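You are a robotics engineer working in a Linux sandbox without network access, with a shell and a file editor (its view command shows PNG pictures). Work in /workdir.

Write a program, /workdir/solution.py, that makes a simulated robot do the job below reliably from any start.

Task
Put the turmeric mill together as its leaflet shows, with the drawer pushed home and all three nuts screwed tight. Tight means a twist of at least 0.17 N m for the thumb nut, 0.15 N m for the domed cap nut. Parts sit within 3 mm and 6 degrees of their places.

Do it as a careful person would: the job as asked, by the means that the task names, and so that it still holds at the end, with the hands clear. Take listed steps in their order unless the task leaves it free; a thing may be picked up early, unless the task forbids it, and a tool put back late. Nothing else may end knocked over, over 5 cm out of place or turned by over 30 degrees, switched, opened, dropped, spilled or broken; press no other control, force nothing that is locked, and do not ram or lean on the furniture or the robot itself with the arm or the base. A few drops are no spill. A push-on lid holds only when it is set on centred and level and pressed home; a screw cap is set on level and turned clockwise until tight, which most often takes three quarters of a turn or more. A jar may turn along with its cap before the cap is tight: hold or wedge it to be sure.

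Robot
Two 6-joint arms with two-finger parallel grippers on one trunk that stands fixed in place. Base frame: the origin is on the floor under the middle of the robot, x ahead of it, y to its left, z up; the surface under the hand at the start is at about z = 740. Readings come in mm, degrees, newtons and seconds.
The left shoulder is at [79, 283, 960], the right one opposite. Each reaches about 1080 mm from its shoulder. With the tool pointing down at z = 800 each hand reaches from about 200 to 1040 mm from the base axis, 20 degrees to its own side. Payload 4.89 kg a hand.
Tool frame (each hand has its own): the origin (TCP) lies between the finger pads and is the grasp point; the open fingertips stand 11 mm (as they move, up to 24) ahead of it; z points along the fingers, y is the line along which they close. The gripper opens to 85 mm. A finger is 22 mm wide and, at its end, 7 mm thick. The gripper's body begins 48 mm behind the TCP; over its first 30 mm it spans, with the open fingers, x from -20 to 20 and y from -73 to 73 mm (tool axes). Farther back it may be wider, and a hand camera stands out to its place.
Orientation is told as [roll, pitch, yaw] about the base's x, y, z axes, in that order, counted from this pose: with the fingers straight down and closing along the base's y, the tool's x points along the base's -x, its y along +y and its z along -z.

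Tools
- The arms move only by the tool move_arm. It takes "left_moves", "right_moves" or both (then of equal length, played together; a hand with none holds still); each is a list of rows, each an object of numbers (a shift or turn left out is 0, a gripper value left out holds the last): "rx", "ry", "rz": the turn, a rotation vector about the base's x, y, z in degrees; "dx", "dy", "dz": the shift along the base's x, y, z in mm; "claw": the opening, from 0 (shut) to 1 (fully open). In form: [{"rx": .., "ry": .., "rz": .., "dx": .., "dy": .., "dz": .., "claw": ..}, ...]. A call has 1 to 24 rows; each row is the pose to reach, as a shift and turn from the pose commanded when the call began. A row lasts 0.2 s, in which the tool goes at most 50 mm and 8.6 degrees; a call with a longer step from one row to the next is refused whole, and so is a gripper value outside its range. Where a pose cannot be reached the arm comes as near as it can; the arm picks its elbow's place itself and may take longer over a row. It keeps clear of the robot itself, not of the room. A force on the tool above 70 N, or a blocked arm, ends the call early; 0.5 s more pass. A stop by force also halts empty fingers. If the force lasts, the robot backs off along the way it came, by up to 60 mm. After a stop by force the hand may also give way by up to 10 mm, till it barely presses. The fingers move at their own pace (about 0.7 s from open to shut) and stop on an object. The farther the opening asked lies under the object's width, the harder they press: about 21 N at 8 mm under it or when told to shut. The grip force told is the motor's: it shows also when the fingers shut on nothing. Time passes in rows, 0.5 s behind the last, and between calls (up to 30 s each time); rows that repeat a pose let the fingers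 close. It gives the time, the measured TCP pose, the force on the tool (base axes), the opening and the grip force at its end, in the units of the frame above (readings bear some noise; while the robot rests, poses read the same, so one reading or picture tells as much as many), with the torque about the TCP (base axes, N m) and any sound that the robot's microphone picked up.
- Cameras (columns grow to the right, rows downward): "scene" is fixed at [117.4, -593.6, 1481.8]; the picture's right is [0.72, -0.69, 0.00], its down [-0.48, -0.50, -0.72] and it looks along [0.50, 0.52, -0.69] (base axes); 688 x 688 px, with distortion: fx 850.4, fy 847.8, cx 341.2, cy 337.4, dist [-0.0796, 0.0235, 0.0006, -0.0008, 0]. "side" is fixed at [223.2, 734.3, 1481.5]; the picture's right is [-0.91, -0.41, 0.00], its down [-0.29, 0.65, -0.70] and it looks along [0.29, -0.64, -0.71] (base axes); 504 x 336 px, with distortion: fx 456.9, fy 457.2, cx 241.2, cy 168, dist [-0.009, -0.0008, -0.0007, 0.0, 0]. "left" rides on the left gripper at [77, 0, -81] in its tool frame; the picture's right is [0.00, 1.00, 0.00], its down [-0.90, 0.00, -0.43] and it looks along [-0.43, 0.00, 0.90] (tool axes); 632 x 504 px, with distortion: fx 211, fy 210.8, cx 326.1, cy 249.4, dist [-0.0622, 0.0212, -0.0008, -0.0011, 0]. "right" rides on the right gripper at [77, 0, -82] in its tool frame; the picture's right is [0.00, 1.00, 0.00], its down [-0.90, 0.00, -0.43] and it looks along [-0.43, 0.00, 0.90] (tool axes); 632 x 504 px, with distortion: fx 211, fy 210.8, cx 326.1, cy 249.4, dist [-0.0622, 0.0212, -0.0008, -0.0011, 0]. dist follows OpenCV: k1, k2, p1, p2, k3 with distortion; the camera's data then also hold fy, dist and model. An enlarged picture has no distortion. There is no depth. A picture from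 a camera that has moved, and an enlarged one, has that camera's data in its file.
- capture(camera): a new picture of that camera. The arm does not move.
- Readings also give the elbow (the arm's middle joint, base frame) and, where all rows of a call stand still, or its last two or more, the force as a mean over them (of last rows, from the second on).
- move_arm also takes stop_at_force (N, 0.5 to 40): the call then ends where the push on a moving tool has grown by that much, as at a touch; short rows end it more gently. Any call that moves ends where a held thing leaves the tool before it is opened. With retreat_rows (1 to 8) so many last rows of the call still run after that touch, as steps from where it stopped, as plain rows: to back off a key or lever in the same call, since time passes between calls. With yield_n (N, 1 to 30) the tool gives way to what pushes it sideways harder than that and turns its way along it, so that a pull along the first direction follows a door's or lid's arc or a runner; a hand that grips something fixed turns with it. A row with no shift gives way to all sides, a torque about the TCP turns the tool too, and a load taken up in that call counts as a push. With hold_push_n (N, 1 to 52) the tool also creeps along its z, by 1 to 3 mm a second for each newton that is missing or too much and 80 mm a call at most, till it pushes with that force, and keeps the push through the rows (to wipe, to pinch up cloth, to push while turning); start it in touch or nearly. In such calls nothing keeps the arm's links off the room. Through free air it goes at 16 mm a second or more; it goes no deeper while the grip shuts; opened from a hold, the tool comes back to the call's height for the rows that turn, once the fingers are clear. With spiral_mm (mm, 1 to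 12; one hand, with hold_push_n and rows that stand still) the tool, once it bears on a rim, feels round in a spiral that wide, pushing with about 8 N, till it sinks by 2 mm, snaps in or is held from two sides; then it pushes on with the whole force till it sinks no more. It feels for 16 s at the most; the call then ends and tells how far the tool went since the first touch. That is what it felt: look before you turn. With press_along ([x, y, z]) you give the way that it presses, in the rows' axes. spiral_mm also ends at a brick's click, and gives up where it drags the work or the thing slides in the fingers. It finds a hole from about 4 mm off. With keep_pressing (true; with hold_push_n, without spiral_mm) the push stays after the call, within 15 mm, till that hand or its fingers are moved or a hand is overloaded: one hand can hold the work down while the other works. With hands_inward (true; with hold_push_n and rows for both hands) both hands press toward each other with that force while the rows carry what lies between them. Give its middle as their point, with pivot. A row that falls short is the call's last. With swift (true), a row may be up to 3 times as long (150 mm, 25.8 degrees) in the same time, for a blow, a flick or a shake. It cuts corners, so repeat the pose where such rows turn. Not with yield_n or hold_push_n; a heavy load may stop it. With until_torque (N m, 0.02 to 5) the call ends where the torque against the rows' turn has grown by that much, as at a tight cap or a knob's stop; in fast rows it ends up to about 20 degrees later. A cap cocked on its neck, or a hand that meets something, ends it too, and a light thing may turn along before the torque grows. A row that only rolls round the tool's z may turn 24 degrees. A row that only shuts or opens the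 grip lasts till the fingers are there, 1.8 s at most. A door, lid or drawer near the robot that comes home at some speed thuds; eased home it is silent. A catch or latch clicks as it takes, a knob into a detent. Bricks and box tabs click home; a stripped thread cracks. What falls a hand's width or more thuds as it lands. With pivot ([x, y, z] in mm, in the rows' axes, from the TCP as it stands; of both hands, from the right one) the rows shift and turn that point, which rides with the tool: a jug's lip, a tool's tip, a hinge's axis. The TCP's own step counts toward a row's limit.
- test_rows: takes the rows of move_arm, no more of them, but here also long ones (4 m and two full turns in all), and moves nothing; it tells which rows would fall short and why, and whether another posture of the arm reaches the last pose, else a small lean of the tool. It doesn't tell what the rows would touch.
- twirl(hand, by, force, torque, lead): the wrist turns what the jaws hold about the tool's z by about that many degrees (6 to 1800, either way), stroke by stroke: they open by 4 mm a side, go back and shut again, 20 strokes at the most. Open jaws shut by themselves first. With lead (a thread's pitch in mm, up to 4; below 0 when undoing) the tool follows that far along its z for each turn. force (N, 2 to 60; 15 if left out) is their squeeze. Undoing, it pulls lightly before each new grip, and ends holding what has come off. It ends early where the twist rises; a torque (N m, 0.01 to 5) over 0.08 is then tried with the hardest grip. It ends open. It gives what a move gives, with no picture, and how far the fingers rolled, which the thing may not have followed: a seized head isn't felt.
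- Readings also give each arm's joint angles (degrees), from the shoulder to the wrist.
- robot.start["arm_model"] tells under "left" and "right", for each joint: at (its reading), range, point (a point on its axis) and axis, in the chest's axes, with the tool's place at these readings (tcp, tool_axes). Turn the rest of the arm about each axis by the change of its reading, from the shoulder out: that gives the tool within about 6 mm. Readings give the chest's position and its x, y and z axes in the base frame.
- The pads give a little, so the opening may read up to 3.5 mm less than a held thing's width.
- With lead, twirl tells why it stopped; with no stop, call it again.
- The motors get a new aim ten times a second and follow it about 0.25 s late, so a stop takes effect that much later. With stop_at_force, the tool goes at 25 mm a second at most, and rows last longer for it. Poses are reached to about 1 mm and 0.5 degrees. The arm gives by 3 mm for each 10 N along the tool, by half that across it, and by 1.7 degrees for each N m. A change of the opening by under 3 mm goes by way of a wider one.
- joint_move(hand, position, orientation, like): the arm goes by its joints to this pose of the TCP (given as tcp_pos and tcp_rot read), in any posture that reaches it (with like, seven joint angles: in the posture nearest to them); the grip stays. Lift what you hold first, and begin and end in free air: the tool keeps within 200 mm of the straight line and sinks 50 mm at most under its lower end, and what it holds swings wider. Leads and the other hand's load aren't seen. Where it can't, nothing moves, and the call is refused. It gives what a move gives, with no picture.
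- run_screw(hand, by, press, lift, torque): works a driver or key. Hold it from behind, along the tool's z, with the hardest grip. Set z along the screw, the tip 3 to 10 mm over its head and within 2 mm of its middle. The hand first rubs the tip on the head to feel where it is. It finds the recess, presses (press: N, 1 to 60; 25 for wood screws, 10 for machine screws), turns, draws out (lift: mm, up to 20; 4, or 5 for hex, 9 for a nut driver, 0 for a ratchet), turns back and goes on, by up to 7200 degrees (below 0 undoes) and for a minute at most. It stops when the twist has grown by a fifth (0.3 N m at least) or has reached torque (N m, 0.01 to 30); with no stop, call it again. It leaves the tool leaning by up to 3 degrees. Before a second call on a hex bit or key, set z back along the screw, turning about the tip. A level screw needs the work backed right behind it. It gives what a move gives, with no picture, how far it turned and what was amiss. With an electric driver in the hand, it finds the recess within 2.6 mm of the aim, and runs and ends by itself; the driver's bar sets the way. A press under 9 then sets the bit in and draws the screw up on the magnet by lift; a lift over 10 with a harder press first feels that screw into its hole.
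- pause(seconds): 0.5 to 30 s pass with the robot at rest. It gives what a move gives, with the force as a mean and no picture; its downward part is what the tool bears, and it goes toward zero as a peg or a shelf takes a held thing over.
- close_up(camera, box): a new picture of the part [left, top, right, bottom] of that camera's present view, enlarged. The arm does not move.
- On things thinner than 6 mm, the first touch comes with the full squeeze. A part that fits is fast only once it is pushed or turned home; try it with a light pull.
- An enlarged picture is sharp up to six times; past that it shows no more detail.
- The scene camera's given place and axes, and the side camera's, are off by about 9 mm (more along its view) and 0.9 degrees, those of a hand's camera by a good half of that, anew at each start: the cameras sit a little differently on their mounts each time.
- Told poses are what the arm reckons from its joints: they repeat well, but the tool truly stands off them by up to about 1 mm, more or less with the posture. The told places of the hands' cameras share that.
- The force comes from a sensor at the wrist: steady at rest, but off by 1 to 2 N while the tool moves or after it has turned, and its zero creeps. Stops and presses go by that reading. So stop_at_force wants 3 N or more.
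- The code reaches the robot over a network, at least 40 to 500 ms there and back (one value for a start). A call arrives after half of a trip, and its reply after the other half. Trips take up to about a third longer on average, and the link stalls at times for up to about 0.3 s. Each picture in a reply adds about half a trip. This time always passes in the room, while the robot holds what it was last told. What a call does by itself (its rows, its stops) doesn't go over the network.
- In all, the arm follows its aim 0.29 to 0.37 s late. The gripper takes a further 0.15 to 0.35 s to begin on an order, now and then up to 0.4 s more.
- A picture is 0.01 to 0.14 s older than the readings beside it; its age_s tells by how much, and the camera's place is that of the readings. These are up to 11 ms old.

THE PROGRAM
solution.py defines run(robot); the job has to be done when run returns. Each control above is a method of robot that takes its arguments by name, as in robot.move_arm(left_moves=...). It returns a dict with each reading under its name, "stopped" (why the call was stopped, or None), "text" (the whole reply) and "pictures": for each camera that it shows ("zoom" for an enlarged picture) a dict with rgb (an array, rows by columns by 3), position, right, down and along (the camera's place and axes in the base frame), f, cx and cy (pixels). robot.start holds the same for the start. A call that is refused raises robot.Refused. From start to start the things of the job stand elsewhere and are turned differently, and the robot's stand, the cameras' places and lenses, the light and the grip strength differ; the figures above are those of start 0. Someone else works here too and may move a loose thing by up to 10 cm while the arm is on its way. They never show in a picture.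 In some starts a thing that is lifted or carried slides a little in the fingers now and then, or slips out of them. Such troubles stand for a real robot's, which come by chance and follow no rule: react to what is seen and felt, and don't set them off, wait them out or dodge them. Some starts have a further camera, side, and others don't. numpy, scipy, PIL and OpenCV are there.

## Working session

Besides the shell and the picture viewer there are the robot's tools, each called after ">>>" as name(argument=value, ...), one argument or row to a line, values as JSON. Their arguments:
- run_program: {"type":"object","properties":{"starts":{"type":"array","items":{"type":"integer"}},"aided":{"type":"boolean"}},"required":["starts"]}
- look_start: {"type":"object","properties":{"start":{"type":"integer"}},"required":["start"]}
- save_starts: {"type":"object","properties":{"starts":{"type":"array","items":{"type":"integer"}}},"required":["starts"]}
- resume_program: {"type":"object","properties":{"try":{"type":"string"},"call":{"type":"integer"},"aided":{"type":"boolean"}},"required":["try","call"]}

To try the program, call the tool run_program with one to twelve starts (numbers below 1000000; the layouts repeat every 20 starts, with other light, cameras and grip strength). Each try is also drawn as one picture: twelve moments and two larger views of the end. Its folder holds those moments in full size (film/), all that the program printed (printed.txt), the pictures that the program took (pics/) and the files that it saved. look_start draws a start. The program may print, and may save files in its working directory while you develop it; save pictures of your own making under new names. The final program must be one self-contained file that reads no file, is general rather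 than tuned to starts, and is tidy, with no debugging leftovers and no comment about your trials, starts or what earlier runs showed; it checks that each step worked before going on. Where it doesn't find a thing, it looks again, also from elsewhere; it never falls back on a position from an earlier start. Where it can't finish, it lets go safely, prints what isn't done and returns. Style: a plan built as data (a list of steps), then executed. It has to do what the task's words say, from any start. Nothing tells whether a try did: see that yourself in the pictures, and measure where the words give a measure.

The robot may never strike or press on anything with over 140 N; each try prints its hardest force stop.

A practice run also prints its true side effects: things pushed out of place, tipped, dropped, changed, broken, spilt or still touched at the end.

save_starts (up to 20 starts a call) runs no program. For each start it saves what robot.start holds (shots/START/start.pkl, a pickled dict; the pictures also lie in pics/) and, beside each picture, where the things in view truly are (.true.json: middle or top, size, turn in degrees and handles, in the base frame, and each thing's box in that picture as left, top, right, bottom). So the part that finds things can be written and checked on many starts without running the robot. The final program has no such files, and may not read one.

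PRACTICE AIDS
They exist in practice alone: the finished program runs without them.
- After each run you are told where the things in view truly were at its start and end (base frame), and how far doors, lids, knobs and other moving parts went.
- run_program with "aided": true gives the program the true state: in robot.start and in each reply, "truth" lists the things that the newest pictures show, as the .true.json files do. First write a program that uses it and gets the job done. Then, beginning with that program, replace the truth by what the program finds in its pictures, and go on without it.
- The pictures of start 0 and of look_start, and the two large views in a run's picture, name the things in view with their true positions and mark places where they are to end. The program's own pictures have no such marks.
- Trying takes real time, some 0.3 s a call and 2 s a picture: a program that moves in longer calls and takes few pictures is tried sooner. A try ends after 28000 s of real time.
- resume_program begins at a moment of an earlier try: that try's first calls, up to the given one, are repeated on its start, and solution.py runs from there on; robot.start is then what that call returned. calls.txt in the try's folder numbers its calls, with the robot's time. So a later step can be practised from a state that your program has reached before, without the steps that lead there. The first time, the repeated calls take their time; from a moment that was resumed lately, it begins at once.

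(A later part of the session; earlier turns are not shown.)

>>> run_program(
  starts=[1,5,8,10,13,15,17,18],
  aided=true,
)

```text
start 1: the program ran to its end; ended at 59 s after 43 calls; force stops 0; side effects: none; picture: runs/014_start1/film.png
truly, at the start (base frame, mm): mill box middle [606.0, -118.0, 787.0], turned -94.0 degrees; mill drawer middle [637.0, 83.0, 761.0], turned -76.0 degrees; ring burr middle [755.0, 79.0, 755.0], turned -18.0 degrees; burr shaft middle [777.0, -25.0, 803.0], turned -71.0 degrees; mill hopper middle [646.0, -312.0, 766.0], turned -92.0 degrees; hopper lid middle [389.0, 64.0, 753.0], turned -94.0 degrees; grind collar middle [422.0, -142.0, 746.0], turned -90.0 degrees; mill crank middle [753.0, -232.0, 758.0], turned -86.0 degrees; thumb nut middle [721.0, -8.0, 748.0], turned -147.0 degrees; thumb nut middle [722.0, -88.0, 748.0], turned -50.0 degrees; domed cap nut middle [486.0, -241.0, 750.0], turned -75.0 degrees; day turntable middle [640.0, -525.0, 767.0], turned -90.0 degrees; mill leaflet middle [924.0, -115.0, 873.0], turned -90.0 degrees; bearing ring middle [775.0, -615.0, 746.0], turned -90.0 degrees; column sleeve middle [772.0, -692.0, 764.0], turned -90.0 degrees; carousel foot middle [640.0, -740.0, 815.0], turned -90.0 degrees
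truly, at the end (base frame, mm): mill box middle [606.0, -118.0, 787.0], turned -94.0 degrees; mill drawer middle [637.0, 83.0, 761.0], turned -76.0 degrees; ring burr middle [755.0, 79.0, 755.0], turned -18.0 degrees; burr shaft middle [777.0, -25.0, 803.0], turned -71.0 degrees; mill hopper middle [646.0, -312.0, 766.0], turned -92.0 degrees; hopper lid middle [389.0, 64.0, 753.0], turned -94.0 degrees; grind collar middle [422.0, -142.0, 746.0], turned -90.0 degrees; mill crank middle [753.0, -232.0, 758.0], turned -86.0 degrees; thumb nut middle [721.0, -8.0, 748.0], turned -147.0 degrees; thumb nut middle [722.0, -88.0, 748.0], turned -50.0 degrees; domed cap nut middle [486.0, -241.0, 750.0], turned -75.0 degrees; day turntable middle [640.0, -525.0, 767.0], turned -90.0 degrees; compress cloth middle [823.0, 525.0, 749.0], its own corners [[712.0, 669.0, 741.0], [906.0, 667.0, 744.0], [918.0, 397.0, 741.0], [719.0, 389.0, 741.0]], 45% lying open; bearing ring middle [775.0, -615.0, 746.0], turned -90.0 degrees
5.2 0.1  
2 both r 4.4 [637.0, -169.6, 1010.2] [-0.1, 0.0, -0.1] F [-0.3, 0.3, -0.3] T [-0.03, -0.09, 0.01] w 85.2 0.1  
3 both l 6.5 [796.9, 214.9, 1009.4] [0.0, 0.2, 0.0] F [-0.4, -0.1, 0.5] T [-0.01, -0.06, 0.0] w 85.2 0.1  
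3 both r 6.5 [796.7, -170.0, 1010.1] [0.0, 0.0, -0.1] F [0.5, -0.1, -0.5] T [0.05, 0.05, -0.01] w 85.2 0.1  
4 both l 10.4 [499.9, 379.6, 1009.7] [0.0, 0.0, 0.0] F [-0.2, -0.6, -0.1] T [0.1, -0.04, 0.01] w 85.2 0.0  
4 both r 10.4 [500.5, -379.9, 1010.3] [0.0, -0.2, -0.1] F [0.3, 0.4, -0.4] T [-0.04, 0.0, -0.02] w 85.2 0.0  
5 go l 15.1 [606.5, -117.7, 930.6] [-0.1, -0.1, -59.9] F [0.7, -3.6, -1.5] T [0.51, 0.12, -0.04] w 85.2 0.0  
6 go l 18.6 [606.3, -117.9, 930.1] [0.0, -0.1, 39.9] F [-0.5, 2.3, 0.9] T [-0.34, -0.11, 0.04] w 85.2 0.0  
7 go l 22.7 [389.1, 63.8, 904.7] [-0.2, 0.1, -39.7] F [1.0, -2.1, -0.3] T [0.29, 0.18, -0.03] w 85.2 0.0  
8 go l 25.0 [636.9, 82.2, 905.1] [-0.2, 0.2, -4.9] F [0.4, -0.4, 0.1] T [0.05, 0.06, -0.02] w 85.2 0.1  
9 go l 27.1 [720.3, -8.4, 905.0] [0.0, -0.1, 29.8] F [-0.4, 1.8, 0.4] T [-0.28, -0.06, 0.04] w 85.2 0.1  
10 go l 29.7 [722.4, -88.0, 905.0] [0.1, 0.0, -35.1] F [1.0, -2.0, -0.7] T [0.3, 0.17, -0.03] w 85.2 0.0  
11 go l 31.9 [754.8, 79.0, 904.7] [-0.3, -0.1, -0.2] F [-0.2, -0.2, -0.3] T [0.04, -0.04, 0.01] w 85.2 0.2  
12 go l 34.0 [776.9, -25.3, 905.7] [0.3, 0.0, 34.9] F [-0.9, 1.9, 1.6] T [-0.27, -0.17, 0.03] w 85.2 0.0  
13 go l 37.5 [499.0, 379.8, 1009.1] [0.0, -0.2, 0.1] F [0.7, 0.0, 0.2] T [0.05, 0.11, -0.01] w 85.2 0.2  
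14 go r 40.0 [606.4, -117.3, 930.1] [0.1, 0.0, 59.9] F [0.7, 0.1, -0.3] T [-0.02, 0.01, 0.05] w 85.2 0.1  
15 go r 44.4 [606.0, -117.6, 930.2] [-0.3, 0.1, -39.9] F [-0.5, 0.1, 0.7] T [0.0, -0.11, -0.05] w 85.2 0.0  
16 go r 47.5 [422.0, -142.3, 904.7] [-0.3, -0.1, 40.0] F [1.0, 0.2, 0.1] T [0.02, 0.09, 0.03] w 85.2 0.1  
17 go r 49.6 [485.5, -241.0, 904.6] [0.1, -0.2, 5.1] F [0.3, 0.1, 0.0] T [0.01, 0.02, 0.01] w 85.2 0.1  
18 go r 51.6 [646.5, -312.2, 905.4] [-0.2, 0.3, -30.1] F [-0.2, 0.3, -0.2] T [-0.04, -0.07, -0.04] w 85.2 0.1  
19 go r 54.4 [752.8, -231.9, 904.4] [-0.1, 0.1, 34.8] F [0.3, -0.1, -0.2] T [0.03, -0.02, 0.02] w 85.2 0.1  
20 go r 56.9 [500.1, -379.6, 1009.7] [0.0, -0.1, 0.0] F [-0.3, -0.1, -0.4] T [0.03, -0.05, -0.03] w 85.2 0.0  
21 shut l 58.9 [499.9, 380.0, 1009.7] [0.2, -0.1, 0.2] F [0.4, 0.0, -0.2] T [0.02, 0.05, -0.01] w 0.0 16.2  
21 shut r 58.9 [500.2, -379.6, 1009.8] [-0.1, 0.1, 0.1] F [0.0, 0.0, -0.6] T [0.03, -0.02, -0.01] w 0.0 16.7

start 5: the program ran to its end; ended at 68 s after 43 calls; force stops 0; side effects: none; picture: runs/014_start5/film.png
truly, at the start (base frame, mm): mill box middle [643.0, 107.0, 787.0], turned -86.0 degrees; mill drawer middle [424.0, 183.0, 761.0], turned 29.0 degrees; ring burr middle [649.0, 447.0, 755.0], turned -37.0 degrees; burr shaft middle [784.0, 241.0, 803.0], turned -60.0 degrees; mill hopper middle [697.0, -92.0, 766.0], turned -73.0 degrees; hopper lid middle [553.0, 272.0, 753.0], turned -115.0 degrees; grind collar middle [757.0, 361.0, 746.0], turned -43.0 degrees; mill crank middle [448.0, 32.0, 758.0], turned 88.0 degrees; thumb nut middle [818.0, 59.0, 748.0], turned -134.0 degrees; thumb nut middle [527.0, -208.0, 748.0], turned -178.0 degrees; domed cap nut middle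 [816.0, -94.0, 750.0], turned 4.0 degrees; day turntable middle [690.0, -325.0, 767.0], turned -90.0 degrees
truly, at the end (base frame, mm): mill box middle [643.0, 107.0, 787.0], turned -86.0 degrees; mill drawer middle [424.0, 183.0, 761.0], turned 29.0 degrees; ring burr middle [649.0, 447.0, 755.0], turned -37.0 degrees; burr shaft middle [784.0, 241.0, 803.0], turned -60.0 degrees; mill hopper middle [697.0, -92.0, 766.0], turned -73.0 degrees; hopper lid middle [553.0, 272.0, 753.0], turned -115.0 degrees; grind collar middle [757.0, 361.0, 746.0], turned -43.0 degrees; mill crank middle [448.0, 32.0, 758.0], turned 88.0 degrees; thumb nut middle [818.0, 59.0, 748.0], turned -134.0 degrees; thumb nut middle [527.0, -208.0, 748.0], turned -178.0 degrees; domed cap nut middle [816.0, -94.0, 750.0], turned 4.0 degrees; day turntable middle [690.0, -325.0, 767.0], turned -90.0 degrees; carousel foot middle [690.0, -540.0, 815.0], turned -90.0 degrees; bearing ring middle [825.0, -415.0, 746.0], turned -90.0 degrees; ginger shot bottle middle [715.0, -668.0, 782.0], turned -99.0 degrees
5, -0.05, 0.0] w 85.1 0.0  
2 both r 4.9 [636.9, -169.4, 1010.0] [0.0, 0.1, 0.0] F [0.0, 0.4, -0.4] T [-0.01, 0.01, 0.04] w 85.1 0.0  
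3 both l 7.7 [796.9, 215.1, 1009.7] [0.1, 0.2, 0.1] F [-0.5, 0.1, -0.2] T [-0.02, -0.09, 0.02] w 85.1 0.1  
3 both r 7.7 [796.5, -170.0, 1010.3] [0.0, 0.1, 0.0] F [0.1, 0.4, -0.5] T [-0.02, 0.0, 0.02] w 85.1 0.0  
4 both l 11.5 [499.6, 379.8, 1009.5] [0.0, -0.1, 0.1] F [-0.1, -0.6, -0.4] T [0.09, -0.01, 0.01] w 85.1 0.0  
4 both r 11.5 [499.5, -379.8, 1009.7] [0.0, -0.1, 0.0] F [0.1, 0.1, -0.1] T [0.0, 0.01, 0.03] w 85.1 0.1  
5 go l 16.0 [642.8, 107.2, 930.0] [0.0, 0.1, -59.8] F [3.9, 2.0, -1.7] T [-0.27, 0.7, -0.12] w 85.1 0.0  
6 go l 19.9 [643.7, 107.4, 930.6] [0.2, 0.0, 40.2] F [-2.1, -2.3, 0.4] T [0.33, -0.38, 0.1] w 85.1 0.0  
7 go l 23.5 [423.6, 183.5, 904.8] [0.0, 0.0, -40.1] F [3.0, 1.4, -1.2] T [-0.15, 0.51, -0.06] w 85.1 0.2  
8 go l 26.1 [552.9, 273.0, 905.2] [0.0, -0.2, -5.0] F [0.5, -0.2, -0.5] T [0.04, 0.08, 0.0] w 85.1 0.2  
9 go l 29.6 [649.3, 446.9, 904.8] [0.0, -0.2, 30.0] F [-1.8, -1.9, 0.1] T [0.28, -0.33, 0.08] w 85.1 0.1  
10 go l 32.8 [757.0, 360.2, 905.1] [-0.2, 0.1, -34.9] F [2.2, 1.3, -1.1] T [-0.18, 0.41, -0.07] w 85.1 0.1  
11 go l 35.4 [783.8, 240.3, 904.6] [-0.1, 0.1, 0.0] F [-0.1, -0.1, 0.1] T [0.03, -0.01, 0.01] w 85.1 0.1  
12 go l 38.6 [499.5, 379.5, 1009.8] [0.0, -0.2, 0.0] F [0.2, -0.8, -0.7] T [0.14, 0.04, 0.01] w 85.1 0.1  
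13 go r 42.2 [642.8, 107.2, 929.8] [0.0, -0.1, 59.9] F [0.5, 4.4, 0.0] T [-0.56, -0.02, -0.05] w 85.1 0.1  
14 go r 46.2 [642.8, 107.2, 930.3] [-0.1, -0.1, -40.2] F [-0.7, -3.2, -0.3] T [0.43, -0.03, 0.04] w 85.1 0.0  
15 go r 49.8 [448.0, 32.0, 905.1] [-0.1, -0.1, 39.9] F [0.6, 3.1, 0.0] T [-0.37, 0.01, -0.02] w 85.1 0.0  
16 go r 52.5 [526.7, -208.4, 905.0] [0.1, -0.3, 5.0] F [0.5, 0.8, -0.2] T [-0.12, 0.04, 0.01] w 85.1 0.1  
17 go r 55.2 [697.1, -91.6, 904.7] [0.0, 0.0, -29.8] F [-0.5, -1.9, 0.3] T [0.27, -0.06, 0.01] w 85.1 0.1  
18 go r 58.3 [816.6, -94.4, 904.9] [0.2, 0.1, 35.1] F [0.0, 3.1, -0.5] T [-0.4, -0.08, -0.02] w 85.1 0.0  
19 go r 60.8 [817.7, 59.0, 905.0] [-0.2, 0.1, 0.2] F [-0.1, 0.3, 0.2] T [-0.03, -0.02, 0.02] w 85.1 0.1  
20 go r 65.2 [499.3, -380.1, 1009.6] [0.1, -0.1, -0.2] F [-0.1, 0.0, 0.0] T [0.02, -0.02, 0.0] w 85.1 0.0  
21 shut l 67.6 [499.5, 379.4, 1009.8] [0.1, -0.1, -0.1] F [0.2, -0.2, -0.1] T [0.03, 0.04, 0.01] w 0.0 19.9  
21 shut r 67.6 [499.6, -380.1, 1009.7] [0.0, 0.0, -0.1] F [-0.2, 0.0, 0.3] T [0.01, -0.03, 0.0] w 0.0 19.4

start 8: the program ran to its end; ended at 53 s after 43 calls; force stops 0; side effects: none; picture: runs/014_start8/film.png
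truly, at the start (base frame, mm): mill box middle [654.0, 14.0, 787.0], turned -90.0 degrees; mill drawer middle [463.0, 13.0, 761.0], turned -66.0 degrees; ring burr middle [661.0, 195.0, 755.0], turned -168.0 degrees; burr shaft middle [788.0, 93.0, 803.0], turned -95.0 degrees; mill hopper middle [653.0, -159.0, 766.0], turned -90.0 degrees; hopper lid middle [778.0, 376.0, 753.0], turned 42.0 degrees; grind collar middle [584.0, 366.0, 746.0], turned 114.0 degrees; mill crank middle [798.0, -31.0, 758.0], turned 110.0 degrees; thumb nut middle [787.0, -149.0, 748.0], turned 49.0 degrees; thumb nut middle [517.0, -123.0, 748.0], turned 85.0 degrees; domed cap nut middle [523.0, -200.0, 750.0], turned -7.0 degrees; day turntable middle [690.0, -375.0, 767.0], turned -90.0 degrees
truly, at the end (base frame, mm): mill box middle [654.0, 14.0, 787.0], turned -90.0 degrees; mill drawer middle [463.0, 13.0, 761.0], turned -66.0 degrees; ring burr middle [661.0, 195.0, 755.0], turned -168.0 degrees; burr shaft middle [788.0, 93.0, 803.0], turned -95.0 degrees; mill hopper middle [653.0, -159.0, 766.0], turned -90.0 degrees; hopper lid middle [778.0, 376.0, 753.0], turned 42.0 degrees; grind collar middle [584.0, 366.0, 746.0], turned 114.0 degrees; mill crank middle [798.0, -31.0, 758.0], turned 110.0 degrees; thumb nut middle [787.0, -149.0, 748.0], turned 49.0 degrees; thumb nut middle [517.0, -123.0, 748.0], turned 85.0 degrees; domed cap nut middle [523.0, -200.0, 750.0], turned -7.0 degrees; day turntable middle [690.0, -375.0, 767.0], turned -90.0 degrees; carousel foot middle [690.0, -590.0, 815.0], turned -90.0 degrees; bearing ring middle [825.0, -465.0, 746.0], turned -90.0 degrees; column sleeve middle [822.0, -542.0, 764.0], turned -90.0 degrees
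0.0] w 85.1 0.1  
2 both r 3.5 [636.6, -169.4, 1009.9] [0.0, 0.1, 0.0] F [-0.2, -0.1, -0.2] T [0.05, -0.02, 0.04] w 85.1 0.0  
3 both l 5.3 [796.5, 214.8, 1010.9] [0.0, 0.2, 0.0] F [-0.5, -0.2, 0.2] T [0.03, -0.09, 0.0] w 85.1 0.1  
3 both r 5.3 [797.1, -169.5, 1010.2] [0.1, 0.1, 0.0] F [-0.9, 0.2, -0.8] T [-0.03, -0.11, 0.03] w 85.1 0.1  
4 both l 8.8 [499.8, 379.8, 1010.3] [-0.1, 0.1, 0.0] F [0.2, -0.3, 0.0] T [0.04, 0.03, 0.0] w 85.1 0.1  
4 both r 8.8 [500.6, -380.3, 1010.7] [0.0, -0.1, 0.0] F [-0.6, 1.0, -0.5] T [-0.12, -0.07, 0.02] w 85.1 0.2  
5 go l 11.9 [653.7, 13.9, 930.2] [-0.2, -0.1, -60.2] F [-1.2, -0.7, -1.7] T [0.16, -0.18, 0.09] w 85.1 0.0  
6 go l 15.1 [653.6, 13.6, 930.1] [0.0, -0.1, 39.9] F [0.3, 1.9, 0.8] T [-0.32, 0.06, -0.06] w 85.1 0.0  
7 go l 18.0 [584.2, 366.3, 905.7] [0.0, -0.2, -40.2] F [-0.1, -1.4, -1.5] T [0.25, -0.04, 0.07] w 85.1 0.1  
8 go l 19.8 [661.0, 194.6, 904.9] [-0.1, 0.1, -4.9] F [-1.0, 1.0, 0.3] T [-0.14, -0.13, 0.0] w 85.1 0.0  
9 go l 21.6 [778.2, 376.7, 904.9] [-0.1, 0.0, 30.1] F [0.0, 1.1, 0.8] T [-0.18, -0.01, -0.05] w 85.1 0.0  
10 go l 24.1 [787.9, 92.2, 905.0] [0.2, 0.1, -35.0] F [-0.8, -0.7, -1.4] T [0.12, -0.1, 0.05] w 85.1 0.1  
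11 go l 26.9 [499.6, 380.3, 1009.6] [-0.1, -0.1, 0.1] F [1.0, 0.9, 0.0] T [-0.11, 0.14, 0.0] w 85.1 0.1  
12 go r 30.6 [654.8, 14.0, 930.2] [-0.1, 0.0, 60.1] F [-1.0, -2.0, 0.1] T [0.33, -0.14, 0.09] w 85.1 0.1  
13 go r 34.7 [654.4, 14.0, 930.6] [-0.2, 0.0, -40.0] F [0.2, 3.0, 0.8] T [-0.42, 0.04, -0.03] w 85.1 0.0  
14 go r 37.5 [462.8, 12.8, 905.0] [0.0, -0.3, 39.9] F [-0.5, -0.6, 0.2] T [0.11, -0.06, 0.07] w 85.1 0.1  
15 go r 39.4 [516.9, -122.7, 905.1] [-0.1, -0.2, 4.9] F [-0.6, 0.9, -0.4] T [-0.12, -0.07, 0.02] w 85.1 0.0  
16 go r 41.2 [523.0, -200.1, 904.9] [0.2, 0.0, -30.1] F [0.1, 1.6, -0.7] T [-0.22, 0.01, -0.02] w 85.1 0.0  
17 go r 43.7 [652.8, -158.9, 905.1] [0.3, 0.2, 35.0] F [-0.7, -1.5, 0.2] T [0.23, -0.11, 0.06] w 85.1 0.1  
18 go r 45.5 [786.6, -149.2, 904.5] [-0.3, 0.2, 0.2] F [-0.2, 0.2, 0.0] T [-0.02, -0.03, 0.01] w 85.1 0.2  
19 go r 47.5 [797.7, -30.0, 904.8] [-0.2, -0.2, -34.9] F [0.4, 1.2, -0.6] T [-0.17, 0.04, -0.01] w 85.1 0.2  
20 go r 50.6 [500.1, -379.7, 1009.8] [-0.1, -0.1, 0.2] F [0.0, 0.7, -1.4] T [-0.09, 0.03, 0.01] w 85.1 0.1  
21 shut l 52.8 [500.0, 379.9, 1010.2] [0.1, 0.1, 0.1] F [-0.3, 0.6, -0.9] T [-0.09, -0.04, 0.0] w 0.0 30.5  
21 shut r 52.8 [500.0, -379.6, 1009.7] [-0.2, 0.0, 0.2] F [-0.3, 0.7, -0.5] T [-0.09, 0.0, 0.02] w 0.0 31.7

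start 10: the program ran to its end; ended at 54 s after 43 calls; force stops 0; side effects: none; picture: runs/014_start10/film.png
truly, at the start (base frame, mm): mill box middle [459.0, -49.0, 787.0], turned 72.0 degrees; mill drawer middle [642.0, 54.0, 761.0], turned 113.0 degrees; ring burr middle [786.0, 136.0, 755.0], turned -92.0 degrees; burr shaft middle [751.0, 47.0, 803.0], turned -110.0 degrees; mill hopper middle [623.0, -314.0, 766.0], turned -82.0 degrees; hopper lid middle [508.0, 151.0, 753.0], turned 16.0 degrees; grind collar middle [653.0, -53.0, 746.0], turned 177.0 degrees; mill crank middle [746.0, -321.0, 758.0], turned -80.0 degrees; thumb nut middle [440.0, -268.0, 748.0], turned 99.0 degrees; thumb nut middle [535.0, -457.0, 748.0], turned 31.0 degrees; domed cap nut middle [488.0, -375.0, 750.0], turned -119.0 degrees; day turntable middle [690.0, -525.0, 767.0], turned -90.0 degrees
truly, at the end (base frame, mm): mill box middle [459.0, -49.0, 787.0], turned 72.0 degrees; mill drawer middle [642.0, 54.0, 761.0], turned 113.0 degrees; ring burr middle [786.0, 136.0, 755.0], turned -92.0 degrees; burr shaft middle [751.0, 47.0, 803.0], turned -110.0 degrees; mill hopper middle [623.0, -314.0, 766.0], turned -82.0 degrees; hopper lid middle [508.0, 151.0, 753.0], turned 16.0 degrees; grind collar middle [653.0, -53.0, 746.0], turned 177.0 degrees; mill crank middle [746.0, -321.0, 758.0], turned -80.0 degrees; thumb nut middle [440.0, -268.0, 748.0], turned 99.0 degrees; thumb nut middle [535.0, -457.0, 748.0], turned 31.0 degrees; domed cap nut middle [488.0, -375.0, 750.0], turned -119.0 degrees; day turntable middle [690.0, -525.0, 767.0], turned -90.0 degrees
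, 0.0] w 85.2 0.0  
2 both r 3.9 [637.0, -169.8, 1009.8] [0.0, 0.2, 0.1] F [0.5, -0.1, -0.2] T [-0.02, 0.06, 0.04] w 85.2 0.0  
3 both l 5.9 [797.0, 214.7, 1009.9] [0.1, 0.1, 0.1] F [0.6, 1.4, 0.0] T [-0.19, 0.05, -0.01] w 85.2 0.0  
3 both r 5.9 [797.2, -170.0, 1010.1] [0.0, 0.1, 0.1] F [0.4, -0.1, -0.2] T [0.0, 0.05, 0.02] w 85.2 0.1  
4 both l 8.9 [500.1, 379.8, 1010.2] [0.0, -0.2, 0.1] F [0.1, 0.9, -0.2] T [-0.12, -0.01, -0.02] w 85.2 0.1  
4 both r 8.9 [499.2, -379.6, 1010.3] [0.1, -0.1, 0.1] F [0.1, -0.1, 0.1] T [-0.01, 0.02, 0.04] w 85.2 0.0  
5 go l 12.2 [458.4, -49.3, 929.7] [0.2, 0.2, -59.9] F [0.9, -2.1, -3.5] T [0.26, 0.21, -0.03] w 85.2 0.0  
6 go l 15.6 [459.1, -48.6, 930.3] [0.3, -0.1, 40.2] F [-0.3, 2.1, 3.0] T [-0.28, -0.12, 0.02] w 85.2 0.0  
7 go l 18.6 [508.2, 151.1, 904.9] [-0.1, -0.3, -40.1] F [0.3, -1.3, -2.8] T [0.16, 0.08, -0.04] w 85.2 0.1  
8 go l 20.9 [641.9, 53.7, 905.1] [0.0, -0.1, -5.1] F [0.0, 0.4, -1.1] T [-0.05, -0.02, -0.01] w 85.2 0.1  
9 go l 22.9 [750.9, 46.7, 905.2] [0.3, 0.0, 30.2] F [-0.3, 1.1, 2.3] T [-0.16, -0.12, 0.0] w 85.2 0.0  
10 go l 25.5 [786.3, 136.6, 904.9] [-0.1, -0.2, -35.1] F [0.2, -1.8, -2.4] T [0.22, 0.04, -0.03] w 85.2 0.0  
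11 go l 28.5 [499.8, 379.5, 1009.8] [-0.1, -0.3, -0.1] F [-0.2, 1.1, -0.5] T [-0.16, -0.06, 0.0] w 85.2 0.1  
12 go r 30.9 [458.1, -48.7, 930.2] [-0.3, 0.4, 60.0] F [2.6, 0.9, -0.2] T [-0.13, 0.37, 0.05] w 85.2 0.1  
13 go r 34.3 [458.7, -48.8, 930.3] [-0.1, -0.1, -40.0] F [-1.1, -0.8, -0.4] T [0.08, -0.15, 0.01] w 85.2 0.0  
14 go r 37.4 [440.2, -268.6, 904.6] [0.1, 0.2, 39.9] F [1.3, 1.0, -0.2] T [-0.16, 0.2, 0.06] w 85.2 0.2  
15 go r 39.4 [487.4, -375.2, 904.7] [0.0, 0.1, 5.0] F [0.1, -0.4, -0.4] T [0.04, 0.02, 0.02] w 85.2 0.0  
16 go r 41.4 [535.4, -457.3, 905.4] [-0.3, 0.2, -30.3] F [-1.1, -1.2, -0.2] T [0.12, -0.15, 0.0] w 85.2 0.1  
17 go r 44.2 [623.3, -313.6, 905.0] [0.0, 0.1, 35.1] F [1.5, 0.8, 0.1] T [-0.12, 0.2, 0.04] w 85.2 0.1  
18 go r 46.6 [653.0, -53.1, 904.9] [0.0, -0.2, -0.1] F [0.4, -0.5, -0.2] T [0.05, 0.03, 0.04] w 85.2 0.1  
19 go r 49.0 [745.8, -321.3, 905.3] [-0.1, 0.3, -35.1] F [-1.4, -0.8, -0.1] T [0.09, -0.2, 0.0] w 85.2 0.1  
20 go r 51.6 [499.7, -380.1, 1009.5] [-0.1, 0.0, 0.0] F [0.2, -0.1, 0.0] T [0.0, 0.04, 0.01] w 85.2 0.2  
21 shut l 53.6 [499.6, 379.4, 1009.8] [0.0, -0.2, -0.2] F [-0.4, 0.9, 0.0] T [-0.14, -0.07, -0.02] w 0.0 31.4  
21 shut r 53.6 [499.9, -379.9, 1010.0] [-0.1, 0.0, 0.0] F [0.4, 0.0, -0.1] T [-0.02, 0.05, 0.04] w 0.0 34.0

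start 13: the program ran to its end; ended at 53 s after 43 calls; force stops 0; side effects: none; picture: runs/014_start13/film.png
truly, at the start (base frame, mm): mill box middle [663.0, -26.0, 787.0], turned 72.0 degrees; mill drawer middle [774.0, 136.0, 761.0], turned 98.0 degrees; ring burr middle [651.0, 160.0, 755.0], turned -106.0 degrees; burr shaft middle [792.0, 47.0, 803.0], turned -80.0 degrees; mill hopper middle [743.0, -248.0, 766.0], turned -107.0 degrees; hopper lid middle [613.0, 283.0, 753.0], turned 45.0 degrees; grind collar middle [789.0, 271.0, 746.0], turned 135.0 degrees; mill crank middle [567.0, -247.0, 758.0], turned 51.0 degrees; thumb nut middle [830.0, -13.0, 748.0], turned -10.0 degrees; thumb nut middle [590.0, 105.0, 748.0], turned -83.0 degrees; domed cap nut middle [469.0, -203.0, 750.0], turned 163.0 degrees; day turntable middle [690.0, -475.0, 767.0], turned -90.0 degrees
truly, at the end (base frame, mm): mill box middle [663.0, -26.0, 787.0], turned 72.0 degrees; mill drawer middle [774.0, 136.0, 761.0], turned 98.0 degrees; ring burr middle [651.0, 160.0, 755.0], turned -106.0 degrees; burr shaft middle [792.0, 47.0, 803.0], turned -80.0 degrees; mill hopper middle [743.0, -248.0, 766.0], turned -107.0 degrees; hopper lid middle [613.0, 283.0, 753.0], turned 45.0 degrees; grind collar middle [789.0, 271.0, 746.0], turned 135.0 degrees; mill crank middle [567.0, -247.0, 758.0], turned 51.0 degrees; thumb nut middle [830.0, -13.0, 748.0], turned -10.0 degrees; thumb nut middle [590.0, 105.0, 748.0], turned -83.0 degrees; domed cap nut middle [469.0, -203.0, 750.0], turned 163.0 degrees; day turntable middle [690.0, -475.0, 767.0], turned -90.0 degrees; carousel foot middle [690.0, -690.0, 815.0], turned -90.0 degrees
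 85.2 0.1  
2 both r 3.2 [637.0, -169.8, 1010.4] [0.0, 0.2, 0.0] F [-0.1, -0.4, -0.5] T [0.08, -0.03, -0.01] w 85.2 0.1  
3 both l 4.9 [796.8, 214.9, 1010.7] [0.0, 0.1, 0.1] F [-0.6, -0.1, -0.2] T [0.03, -0.11, 0.0] w 85.2 0.1  
3 both r 4.9 [797.0, -170.4, 1010.7] [0.0, 0.1, 0.0] F [-0.3, 0.3, -0.2] T [-0.06, -0.05, -0.01] w 85.2 0.0  
4 both l 8.2 [499.9, 379.7, 1010.3] [0.0, 0.0, 0.1] F [0.4, 0.0, 0.2] T [0.02, 0.03, -0.01] w 85.2 0.0  
4 both r 8.2 [501.3, -380.4, 1010.0] [0.0, 0.0, 0.0] F [0.2, 0.3, 0.0] T [-0.05, 0.02, -0.01] w 85.2 0.1  
5 go l 12.0 [663.6, -25.8, 931.0] [-0.1, -0.1, -60.1] F [-1.8, 0.2, -3.1] T [-0.09, -0.27, 0.04] w 85.2 0.0  
6 go l 16.1 [662.7, -26.2, 929.3] [-0.1, 0.0, 40.0] F [1.0, 0.4, 2.5] T [-0.02, 0.11, -0.01] w 85.2 0.1  
7 go l 18.8 [590.3, 104.9, 904.6] [0.1, -0.2, -40.0] F [-0.6, -1.1, -1.7] T [0.15, -0.13, 0.02] w 85.2 0.1  
8 go l 20.6 [613.2, 283.3, 905.4] [-0.2, -0.2, -5.1] F [0.4, -0.1, 0.0] T [0.01, 0.03, -0.03] w 85.2 0.1  
9 go l 22.4 [651.1, 159.3, 905.1] [0.1, 0.1, 30.1] F [0.7, -0.3, 0.7] T [0.06, 0.09, -0.04] w 85.2 0.0  
10 go l 24.8 [774.1, 136.3, 905.1] [-0.1, 0.1, -35.2] F [-0.9, -0.3, -2.0] T [-0.01, -0.15, 0.01] w 85.2 0.0  
11 go l 26.5 [788.8, 270.9, 905.7] [-0.2, 0.0, 0.1] F [0.1, -0.5, -0.1] T [0.08, -0.02, -0.03] w 85.2 0.1  
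12 go l 29.2 [792.1, 48.0, 905.4] [0.0, 0.2, 35.0] F [0.4, -0.1, 1.9] T [0.04, 0.03, -0.06] w 85.2 0.0  
13 go l 32.4 [829.9, -13.2, 905.0] [0.1, 0.2, -29.8] F [-0.4, 0.0, -1.1] T [-0.01, -0.09, 0.0] w 85.2 0.1  
14 go l 35.8 [499.5, 379.4, 1010.0] [0.1, -0.1, -0.2] F [-0.3, 0.0, 0.1] T [0.04, -0.08, -0.01] w 85.2 0.1  
15 go r 38.5 [664.2, -25.9, 929.9] [0.1, -0.1, 60.0] F [1.7, 0.0, -1.5] T [-0.04, 0.28, -0.01] w 85.2 0.2  
16 go r 42.5 [663.0, -26.1, 930.0] [-0.1, 0.0, -39.8] F [-1.2, -1.1, 0.5] T [0.18, -0.21, 0.01] w 85.2 0.2  
17 go r 45.3 [468.4, -203.2, 904.6] [-0.1, 0.0, 40.0] F [1.6, -0.1, -0.6] T [-0.01, 0.27, -0.01] w 85.2 0.1  
18 go r 47.1 [567.2, -247.1, 905.9] [0.2, 0.1, 4.8] F [0.0, -0.2, -0.3] T [0.02, -0.01, 0.0] w 85.2 0.0  
19 go r 48.9 [743.3, -247.9, 904.9] [-0.2, 0.4, -30.2] F [-0.8, -0.8, 0.2] T [0.11, -0.16, -0.01] w 85.2 0.1  
20 go r 51.1 [499.4, -379.4, 1009.3] [0.3, -0.1, -0.1] F [0.5, 0.2, -0.9] T [-0.03, 0.07, 0.0] w 85.2 0.1  
21 shut l 52.9 [499.7, 379.4, 1009.8] [0.2, 0.0, -0.3] F [0.0, -0.1, -0.2] T [0.04, -0.03, -0.01] w 0.0 26.6  
21 shut r 52.9 [500.1, -380.0, 1010.0] [0.2, 0.1, 0.0] F [0.5, -0.2, -1.2] T [0.03, 0.06, 0.0] w 0.0 26.6

start 15: the program ran to its end; ended at 55 s after 43 calls; force stops 0; side effects: none; picture: runs/014_start15/film.png
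truly, at the start (base frame, mm): mill box middle [619.0, -29.0, 787.0], turned 178.0 degrees; mill drawer middle [681.0, 164.0, 761.0], turned -65.0 degrees; ring burr middle [587.0, 317.0, 755.0], turned -75.0 degrees; burr shaft middle [787.0, 126.0, 803.0], turned -65.0 degrees; mill hopper middle [658.0, -219.0, 766.0], turned -95.0 degrees; hopper lid middle [518.0, 187.0, 753.0], turned -36.0 degrees; grind collar middle [799.0, 14.0, 746.0], turned -94.0 degrees; mill crank middle [817.0, -83.0, 758.0], turned -78.0 degrees; thumb nut middle [739.0, -77.0, 748.0], turned 43.0 degrees; thumb nut middle [792.0, -247.0, 748.0], turned 145.0 degrees; domed cap nut middle [467.0, -95.0, 750.0], turned 51.0 degrees; day turntable middle [690.0, -425.0, 767.0], turned -90.0 degrees
truly, at the end (base frame, mm): mill box middle [619.0, -29.0, 787.0], turned 178.0 degrees; mill drawer middle [681.0, 164.0, 761.0], turned -65.0 degrees; ring burr middle [587.0, 317.0, 755.0], turned -75.0 degrees; burr shaft middle [787.0, 126.0, 803.0], turned -65.0 degrees; mill hopper middle [658.0, -219.0, 766.0], turned -95.0 degrees; hopper lid middle [518.0, 187.0, 753.0], turned -36.0 degrees; grind collar middle [799.0, 14.0, 746.0], turned -94.0 degrees; mill crank middle [817.0, -83.0, 758.0], turned -78.0 degrees; thumb nut middle [739.0, -77.0, 748.0], turned 43.0 degrees; thumb nut middle [792.0, -247.0, 748.0], turned 145.0 degrees; domed cap nut middle [467.0, -95.0, 750.0], turned 51.0 degrees; day turntable middle [690.0, -425.0, 767.0], turned -90.0 degrees; carousel foot middle [690.0, -640.0, 815.0], turned -90.0 degrees; bearing ring middle [825.0, -515.0, 746.0], turned -90.0 degrees
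2, 0.02] w 85.2 0.1  
2 both r 4.4 [637.4, -170.0, 1009.5] [0.0, 0.0, 0.0] F [-0.1, 0.3, -0.1] T [-0.04, -0.01, -0.02] w 85.2 0.1  
3 both l 6.4 [796.1, 214.6, 1010.0] [0.0, 0.1, 0.0] F [0.0, -0.2, 0.0] T [0.04, 0.02, 0.01] w 85.2 0.1  
3 both r 6.4 [797.2, -170.3, 1009.6] [0.0, 0.1, 0.0] F [-0.1, -0.4, -0.3] T [0.05, -0.04, 0.0] w 85.2 0.1  
4 both l 9.9 [499.8, 380.4, 1010.2] [0.0, 0.0, 0.0] F [-0.4, 0.0, 0.1] T [-0.01, -0.06, 0.0] w 85.2 0.1  
4 both r 9.9 [500.3, -380.9, 1009.7] [0.0, 0.0, 0.0] F [0.3, -0.5, 0.1] T [0.07, 0.03, -0.02] w 85.2 0.1  
5 go l 13.1 [619.6, -29.0, 929.5] [-0.1, 0.3, -60.1] F [0.3, -0.2, -2.4] T [0.06, 0.06, 0.04] w 85.2 0.1  
6 go l 16.4 [619.4, -29.0, 930.2] [0.0, 0.2, 40.1] F [-0.6, 0.4, 1.3] T [-0.06, -0.07, -0.01] w 85.2 0.0  
7 go l 19.3 [518.0, 187.0, 904.9] [-0.1, 0.0, -39.9] F [0.2, -0.4, -1.5] T [0.09, 0.04, 0.02] w 85.2 0.0  
8 go l 21.2 [587.4, 316.9, 905.3] [0.0, 0.2, -5.1] F [-0.5, -0.8, -0.2] T [0.14, -0.07, 0.02] w 85.2 0.1  
9 go l 23.3 [680.7, 164.1, 905.1] [0.0, 0.0, 30.0] F [-1.4, 0.7, 1.0] T [-0.09, -0.18, -0.01] w 85.2 0.1  
10 go l 25.8 [787.1, 126.1, 905.5] [0.2, 0.0, -34.9] F [0.1, 0.5, -1.9] T [-0.07, 0.0, 0.03] w 85.2 0.0  
11 go l 27.7 [799.1, 13.6, 904.8] [-0.1, 0.0, 0.2] F [-0.2, 0.3, -0.2] T [-0.06, -0.01, 0.02] w 85.2 0.0  
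12 go l 30.8 [499.7, 380.1, 1009.8] [-0.3, -0.3, 0.1] F [-0.2, 0.2, -0.5] T [0.01, -0.03, 0.01] w 85.2 0.0  
13 go r 33.4 [619.0, -29.0, 930.0] [-0.1, 0.0, 59.9] F [0.7, 0.1, -1.1] T [0.08, 0.1, 0.04] w 85.2 0.0  
14 go r 37.6 [619.3, -28.7, 930.0] [-0.2, 0.0, -40.0] F [-0.5, -0.9, 0.7] T [0.05, -0.1, -0.07] w 85.2 0.0  
15 go r 40.5 [467.0, -95.7, 905.0] [0.2, 0.1, 40.0] F [1.1, 0.7, -0.9] T [-0.01, 0.16, 0.02] w 85.2 0.1  
16 go r 42.7 [657.8, -219.2, 905.1] [0.1, 0.0, 5.0] F [0.4, 0.2, -0.2] T [-0.02, 0.05, -0.02] w 85.2 0.0  
17 go r 44.7 [738.7, -76.3, 904.9] [0.1, 0.1, -30.0] F [-0.8, -1.0, 0.1] T [0.09, -0.13, -0.05] w 85.2 0.1  
18 go r 47.2 [792.5, -247.3, 905.4] [0.2, -0.1, 34.9] F [-0.2, 1.0, -0.9] T [-0.08, 0.01, 0.03] w 85.2 0.1  
19 go r 49.1 [816.6, -82.7, 904.5] [-0.4, 0.2, 0.0] F [-0.1, -0.5, -0.4] T [0.06, -0.01, -0.03] w 85.2 0.1  
20 go r 52.2 [499.8, -380.0, 1010.3] [0.0, 0.0, 0.1] F [0.4, 0.0, -0.4] T [-0.01, 0.05, -0.03] w 85.2 0.0  
21 shut l 54.8 [500.3, 380.0, 1010.0] [-0.2, -0.1, 0.1] F [-0.6, -0.1, -0.2] T [0.01, -0.09, 0.02] w 0.0 23.4  
21 shut r 54.8 [500.0, -380.0, 1010.4] [-0.1, 0.1, 0.1] F [0.4, -0.4, -0.7] T [0.04, 0.04, -0.02] w 0.0 22.9

start 17: the program ran to its end; ended at 65 s after 43 calls; force stops 0; side effects: none; picture: runs/014_start17/film.png
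truly, at the start (base frame, mm): mill box middle [631.0, -18.0, 787.0], turned -86.0 degrees; mill drawer middle [633.0, 289.0, 761.0], turned 168.0 degrees; ring burr middle [497.0, 101.0, 755.0], turned 112.0 degrees; burr shaft middle [643.0, 133.0, 803.0], turned -75.0 degrees; mill hopper middle [631.0, -223.0, 766.0], turned -81.0 degrees; hopper lid middle [763.0, 309.0, 753.0], turned 45.0 degrees; grind collar middle [454.0, 190.0, 746.0], turned -119.0 degrees; mill crank middle [759.0, -146.0, 758.0], turned -89.0 degrees; thumb nut middle [745.0, 22.0, 748.0], turned 7.0 degrees; thumb nut middle [745.0, -254.0, 748.0], turned 178.0 degrees; domed cap nut middle [503.0, -94.0, 750.0], turned -52.0 degrees; day turntable middle [640.0, -425.0, 767.0], turned -90.0 degrees; bearing ring middle [775.0, -515.0, 746.0], turned -90.0 degrees; column sleeve middle [772.0, -592.0, 764.0], turned -90.0 degrees; carousel foot middle [640.0, -640.0, 815.0], turned -90.0 degrees; carousel leaflet middle [939.0, -640.0, 873.0], turned -90.0 degrees
truly, at the end (base frame, mm): mill box middle [631.0, -18.0, 787.0], turned -86.0 degrees; mill drawer middle [633.0, 289.0, 761.0], turned 168.0 degrees; ring burr middle [497.0, 101.0, 755.0], turned 112.0 degrees; burr shaft middle [643.0, 133.0, 803.0], turned -75.0 degrees; mill hopper middle [631.0, -223.0, 766.0], turned -81.0 degrees; hopper lid middle [763.0, 309.0, 753.0], turned 45.0 degrees; grind collar middle [454.0, 190.0, 746.0], turned -119.0 degrees; mill crank middle [759.0, -146.0, 758.0], turned -89.0 degrees; thumb nut middle [745.0, 22.0, 748.0], turned 7.0 degrees; thumb nut middle [745.0, -254.0, 748.0], turned 178.0 degrees; domed cap nut middle [503.0, -94.0, 750.0], turned -52.0 degrees; day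 turntable middle [640.0, -425.0, 767.0], turned -90.0 degrees; carousel foot middle [640.0, -640.0, 815.0], turned -90.0 degrees; bearing ring middle [775.0, -515.0, 746.0], turned -90.0 degrees; column sleeve middle [772.0, -592.0, 764.0], turned -90.0 degrees
04, 0.0] w 85.3 0.0  
2 both r 5.0 [636.9, -170.4, 1009.8] [0.1, 0.1, -0.1] F [0.4, 0.4, 0.4] T [-0.07, 0.04, -0.01] w 85.3 0.1  
3 both l 7.7 [796.9, 215.3, 1010.2] [0.0, 0.1, 0.0] F [-0.2, 0.0, 0.1] T [-0.02, -0.05, -0.02] w 85.3 0.1  
3 both r 7.7 [796.5, -170.9, 1010.6] [0.1, 0.0, -0.1] F [-0.1, 0.0, 0.3] T [0.0, -0.03, -0.01] w 85.3 0.1  
4 both l 11.3 [499.7, 379.3, 1010.3] [-0.1, -0.1, 0.0] F [-0.1, -0.1, -0.2] T [0.01, -0.01, -0.01] w 85.3 0.2  
4 both r 11.3 [499.4, -380.3, 1009.4] [0.1, -0.3, -0.1] F [0.1, 0.2, -0.2] T [-0.04, 0.03, 0.0] w 85.3 0.1  
5 go l 16.2 [630.8, -17.8, 930.2] [-0.1, 0.2, -59.9] F [3.1, 0.9, 1.5] T [-0.13, 0.41, -0.03] w 85.3 0.1  
6 go l 21.0 [630.9, -17.8, 930.1] [0.0, 0.2, 39.9] F [-2.6, -0.9, -1.6] T [0.14, -0.36, 0.02] w 85.3 0.1  
7 go l 24.4 [453.7, 189.6, 905.0] [-0.1, -0.1, -40.0] F [2.1, 0.2, 1.1] T [-0.04, 0.28, -0.01] w 85.3 0.1  
8 go l 26.8 [496.8, 99.9, 904.9] [0.2, 0.2, -5.1] F [0.1, 0.3, 0.4] T [-0.06, 0.01, 0.01] w 85.3 0.1  
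9 go l 29.6 [633.6, 289.3, 904.9] [-0.1, 0.0, 30.1] F [-1.8, -1.0, -1.0] T [0.17, -0.26, 0.02] w 85.3 0.0  
10 go l 32.6 [642.7, 132.7, 904.8] [0.3, 0.0, -35.0] F [1.6, 0.3, 0.4] T [-0.06, 0.21, -0.03] w 85.3 0.0  
11 go l 35.0 [744.9, 22.3, 904.8] [0.1, -0.1, 0.0] F [-0.1, -0.1, -0.4] T [0.0, -0.03, -0.01] w 85.3 0.1  
12 go l 38.0 [763.5, 309.1, 905.1] [0.0, 0.0, 35.1] F [-2.4, -0.8, -1.3] T [0.11, -0.35, 0.01] w 85.3 0.0  
13 go l 40.8 [499.7, 380.0, 1009.4] [0.0, -0.2, -0.1] F [-0.1, 0.0, 0.0] T [0.01, -0.02, 0.0] w 85.3 0.0  
14 go r 43.8 [630.7, -17.9, 930.1] [-0.1, -0.1, 60.1] F [-0.6, -0.4, 1.8] T [0.03, -0.11, 0.0] w 85.3 0.1  
15 go r 47.6 [630.7, -18.4, 930.2] [-0.1, 0.1, -40.0] F [0.7, 0.7, -0.7] T [-0.11, 0.1, -0.03] w 85.3 0.1  
16 go r 51.1 [503.2, -94.4, 904.7] [0.0, 0.2, 40.0] F [-0.2, 0.1, 0.8] T [-0.02, -0.04, 0.01] w 85.3 0.1  
17 go r 53.5 [630.9, -223.5, 904.9] [0.1, 0.1, 5.0] F [-0.3, 0.3, 0.4] T [-0.08, -0.05, 0.0] w 85.3 0.1  
18 go r 56.1 [745.0, -253.7, 904.9] [0.0, 0.1, -29.8] F [0.1, 0.3, -0.7] T [-0.06, 0.0, -0.01] w 85.3 0.0  
19 go r 59.1 [758.9, -145.6, 905.1] [0.1, 0.1, 35.0] F [-0.3, -0.3, 1.0] T [0.02, -0.08, 0.0] w 85.3 0.1  
20 go r 62.3 [499.6, -379.9, 1010.0] [0.2, 0.1, 0.0] F [0.1, 0.4, 0.6] T [-0.06, 0.01, -0.01] w 85.3 0.0  
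21 shut l 64.5 [500.2, 379.6, 1009.8] [0.1, 0.0, -0.1] F [-0.3, -0.1, -0.3] T [0.02, -0.03, 0.0] w 0.0 15.9  
21 shut r 64.5 [500.0, -379.8, 1010.0] [0.1, 0.3, 0.1] F [0.0, 0.4, 0.4] T [-0.07, -0.01, -0.02] w 0.0 16.7

start 18: the program ran to its end; ended at 55 s after 43 calls; force stops 0; side effects: none; picture: runs/014_start18/film.png
truly, at the start (base frame, mm): mill box middle [668.0, -58.0, 787.0], turned -92.0 degrees; mill drawer middle [497.0, -171.0, 761.0], turned 37.0 degrees; ring burr middle [557.0, 179.0, 755.0], turned 35.0 degrees; burr shaft middle [814.0, -52.0, 803.0], turned -75.0 degrees; mill hopper middle [679.0, -266.0, 766.0], turned -74.0 degrees; hopper lid middle [723.0, 225.0, 753.0], turned -122.0 degrees; grind collar middle [534.0, 13.0, 746.0], turned -134.0 degrees; mill crank middle [797.0, -264.0, 758.0], turned -92.0 degrees; thumb nut middle [848.0, -264.0, 748.0], turned -16.0 degrees; thumb nut middle [530.0, -59.0, 748.0], turned 76.0 degrees; domed cap nut middle [474.0, -297.0, 750.0], turned -2.0 degrees; day turntable middle [690.0, -475.0, 767.0], turned -90.0 degrees
truly, at the end (base frame, mm): mill box middle [668.0, -58.0, 787.0], turned -92.0 degrees; mill drawer middle [497.0, -171.0, 761.0], turned 37.0 degrees; ring burr middle [557.0, 179.0, 755.0], turned 35.0 degrees; burr shaft middle [814.0, -52.0, 803.0], turned -75.0 degrees; mill hopper middle [679.0, -266.0, 766.0], turned -74.0 degrees; hopper lid middle [723.0, 225.0, 753.0], turned -122.0 degrees; grind collar middle [534.0, 13.0, 746.0], turned -134.0 degrees; mill crank middle [797.0, -264.0, 758.0], turned -92.0 degrees; thumb nut middle [848.0, -264.0, 748.0], turned -16.0 degrees; thumb nut middle [530.0, -59.0, 748.0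], turned 76.0 degrees; domed cap nut middle [474.0, -297.0, 750.0], turned -2.0 degrees; day turntable middle [690.0, -475.0, 767.0], turned -90.0 degrees; carousel foot middle [690.0, -690.0, 815.0], turned -90.0 degrees
0.1  
2 both r 3.7 [636.7, -170.0, 1010.6] [0.0, 0.1, 0.1] F [-0.1, 0.3, -0.2] T [-0.05, -0.02, -0.01] w 85.3 0.2  
3 both l 5.5 [797.1, 214.7, 1010.0] [0.0, 0.1, 0.0] F [-0.3, 0.3, 0.1] T [-0.04, -0.07, -0.01] w 85.3 0.1  
3 both r 5.5 [796.9, -170.7, 1010.8] [0.0, 0.0, 0.1] F [-0.7, -0.7, -0.3] T [0.09, -0.1, -0.03] w 85.3 0.2  
4 both l 9.0 [500.1, 379.6, 1009.9] [0.0, 0.0, 0.0] F [-0.1, 0.2, -0.2] T [-0.03, -0.03, 0.02] w 85.3 0.1  
4 both r 9.0 [500.8, -380.6, 1010.9] [0.0, -0.1, 0.1] F [-0.3, 0.4, -0.6] T [-0.04, -0.03, -0.01] w 85.3 0.0  
5 go l 12.3 [667.8, -58.8, 930.1] [0.1, 0.2, -60.2] F [-1.5, 2.0, -4.3] T [-0.26, -0.27, 0.0] w 85.3 0.1  
6 go l 15.5 [668.0, -58.5, 930.3] [0.2, 0.0, 40.2] F [0.6, -1.4, 2.5] T [0.2, 0.11, 0.02] w 85.3 0.0  
7 go l 18.4 [533.7, 13.1, 905.1] [-0.2, -0.3, -40.0] F [-0.5, 0.6, -3.1] T [-0.04, -0.14, -0.01] w 85.3 0.1  
8 go l 20.2 [557.2, 179.3, 904.6] [0.0, -0.1, -4.8] F [-0.5, 0.4, -0.8] T [-0.03, -0.09, 0.01] w 85.3 0.1  
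9 go l 22.2 [723.3, 224.9, 904.9] [0.1, 0.2, 29.8] F [0.1, -0.9, 1.7] T [0.08, 0.01, 0.01] w 85.3 0.1  
10 go l 24.7 [814.2, -52.3, 904.9] [-0.1, 0.1, -35.1] F [-0.8, 1.5, -2.9] T [-0.18, -0.15, -0.02] w 85.3 0.0  
11 go l 28.3 [500.0, 379.7, 1009.8] [0.0, -0.1, -0.1] F [-0.6, 0.0, -0.1] T [0.01, -0.1, 0.0] w 85.3 0.0  
12 go r 31.7 [668.4, -58.6, 930.3] [0.1, 0.0, 59.7] F [0.0, 2.3, 0.7] T [-0.33, -0.01, -0.05] w 85.3 0.0  
13 go r 35.9 [667.6, -58.2, 930.2] [0.1, 0.1, -39.8] F [0.1, -1.8, -1.4] T [0.29, 0.01, 0.02] w 85.3 0.0  
14 go r 38.7 [473.6, -296.6, 904.3] [0.2, 0.0, 40.0] F [-0.1, 0.7, -0.2] T [-0.09, -0.01, -0.03] w 85.3 0.2  
15 go r 40.7 [497.0, -170.7, 904.9] [0.1, 0.0, 5.0] F [-0.4, 0.1, -0.9] T [0.0, -0.08, -0.01] w 85.3 0.1  
16 go r 42.7 [529.5, -59.0, 905.2] [-0.3, 0.1, -30.0] F [0.0, -1.3, -1.6] T [0.21, 0.0, 0.01] w 85.3 0.0  
17 go r 45.2 [679.4, -267.1, 905.5] [0.0, -0.2, 34.8] F [0.2, 1.7, 0.0] T [-0.24, 0.02, -0.03] w 85.3 0.0  
18 go r 47.1 [797.2, -264.1, 905.4] [-0.1, -0.1, 0.0] F [-0.4, 0.3, -0.9] T [-0.04, -0.07, -0.01] w 85.3 0.0  
19 go r 48.9 [847.4, -263.7, 904.9] [-0.2, 0.1, -35.2] F [-0.6, -1.4, -0.8] T [0.2, -0.08, 0.01] w 85.3 0.0  
20 go r 52.5 [500.7, -380.5, 1010.1] [-0.2, -0.1, -0.1] F [0.1, 0.4, -0.2] T [-0.05, 0.01, -0.02] w 85.3 0.1  
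21 shut l 55.3 [500.3, 379.9, 1009.9] [0.1, 0.0, -0.2] F [0.0, -0.2, -0.4] T [0.02, 0.01, 0.02] w 0.0 30.0  
21 shut r 55.3 [499.9, -380.0, 1009.8] [-0.2, -0.1, -0.1] F [0.4, 0.1, -0.7] T [0.0, 0.07, -0.02] w 0.0 29.5
```

```bash
cd /workdir; ls -d runs/*; for d in runs/01[4-9]* runs/02*; do echo $d $(stat -c %y $d/printed.txt | cut -c12-19) $(grep shut $d/printed.txt | sed 's/.*T \[[^]]*\]//') $(grep -c reach $d/printed.txt) $(tail -1 $d/calls.txt); done
```

```text
runs/002_start0
runs/003_start0
runs/004_start0
runs/005_start0
runs/006_start0
runs/007_start0
runs/008_start0
runs/009_start0
runs/010_start0
runs/011_start0
runs/012_start0
runs/013_start0
runs/014_start1
runs/014_start10
runs/014_start13
runs/014_start15
runs/014_start17
runs/014_start18
runs/014_start5
runs/014_start8
runs/014_start1 02:17:08 w 0.0 16.2 w 0.0 16.7 0 43 58.9 s move_arm
runs/014_start10 02:17:41 w 0.0 31.4 w 0.0 34.0 0 43 53.6 s move_arm
runs/014_start13 02:17:04 w 0.0 26.6 w 0.0 26.6 0 43 52.9 s move_arm
runs/014_start15 02:17:37 w 0.0 23.4 w 0.0 22.9 0 43 54.8 s move_arm
runs/014_start17 02:17:45 w 0.0 15.9 w 0.0 16.7 0 43 64.5 s move_arm
runs/014_start18 02:17:05 w 0.0 30.0 w 0.0 29.5 0 43 55.3 s move_arm
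runs/014_start5 02:17:15 w 0.0 19.9 w 0.0 19.4 0 43 67.6 s move_arm
runs/014_start8 02:17:36 w 0.0 30.5 w 0.0 31.7 0 43 52.8 s move_arm
runs/02*stat: cannot statx 'runs/02*/printed.txt': No such file or directory
grep: runs/02*/printed.txt: No such file or directory
grep: runs/02*/printed.txt: No such file or directory
tail: cannot open 'runs/02*/calls.txt' for reading: No such file or directory
```

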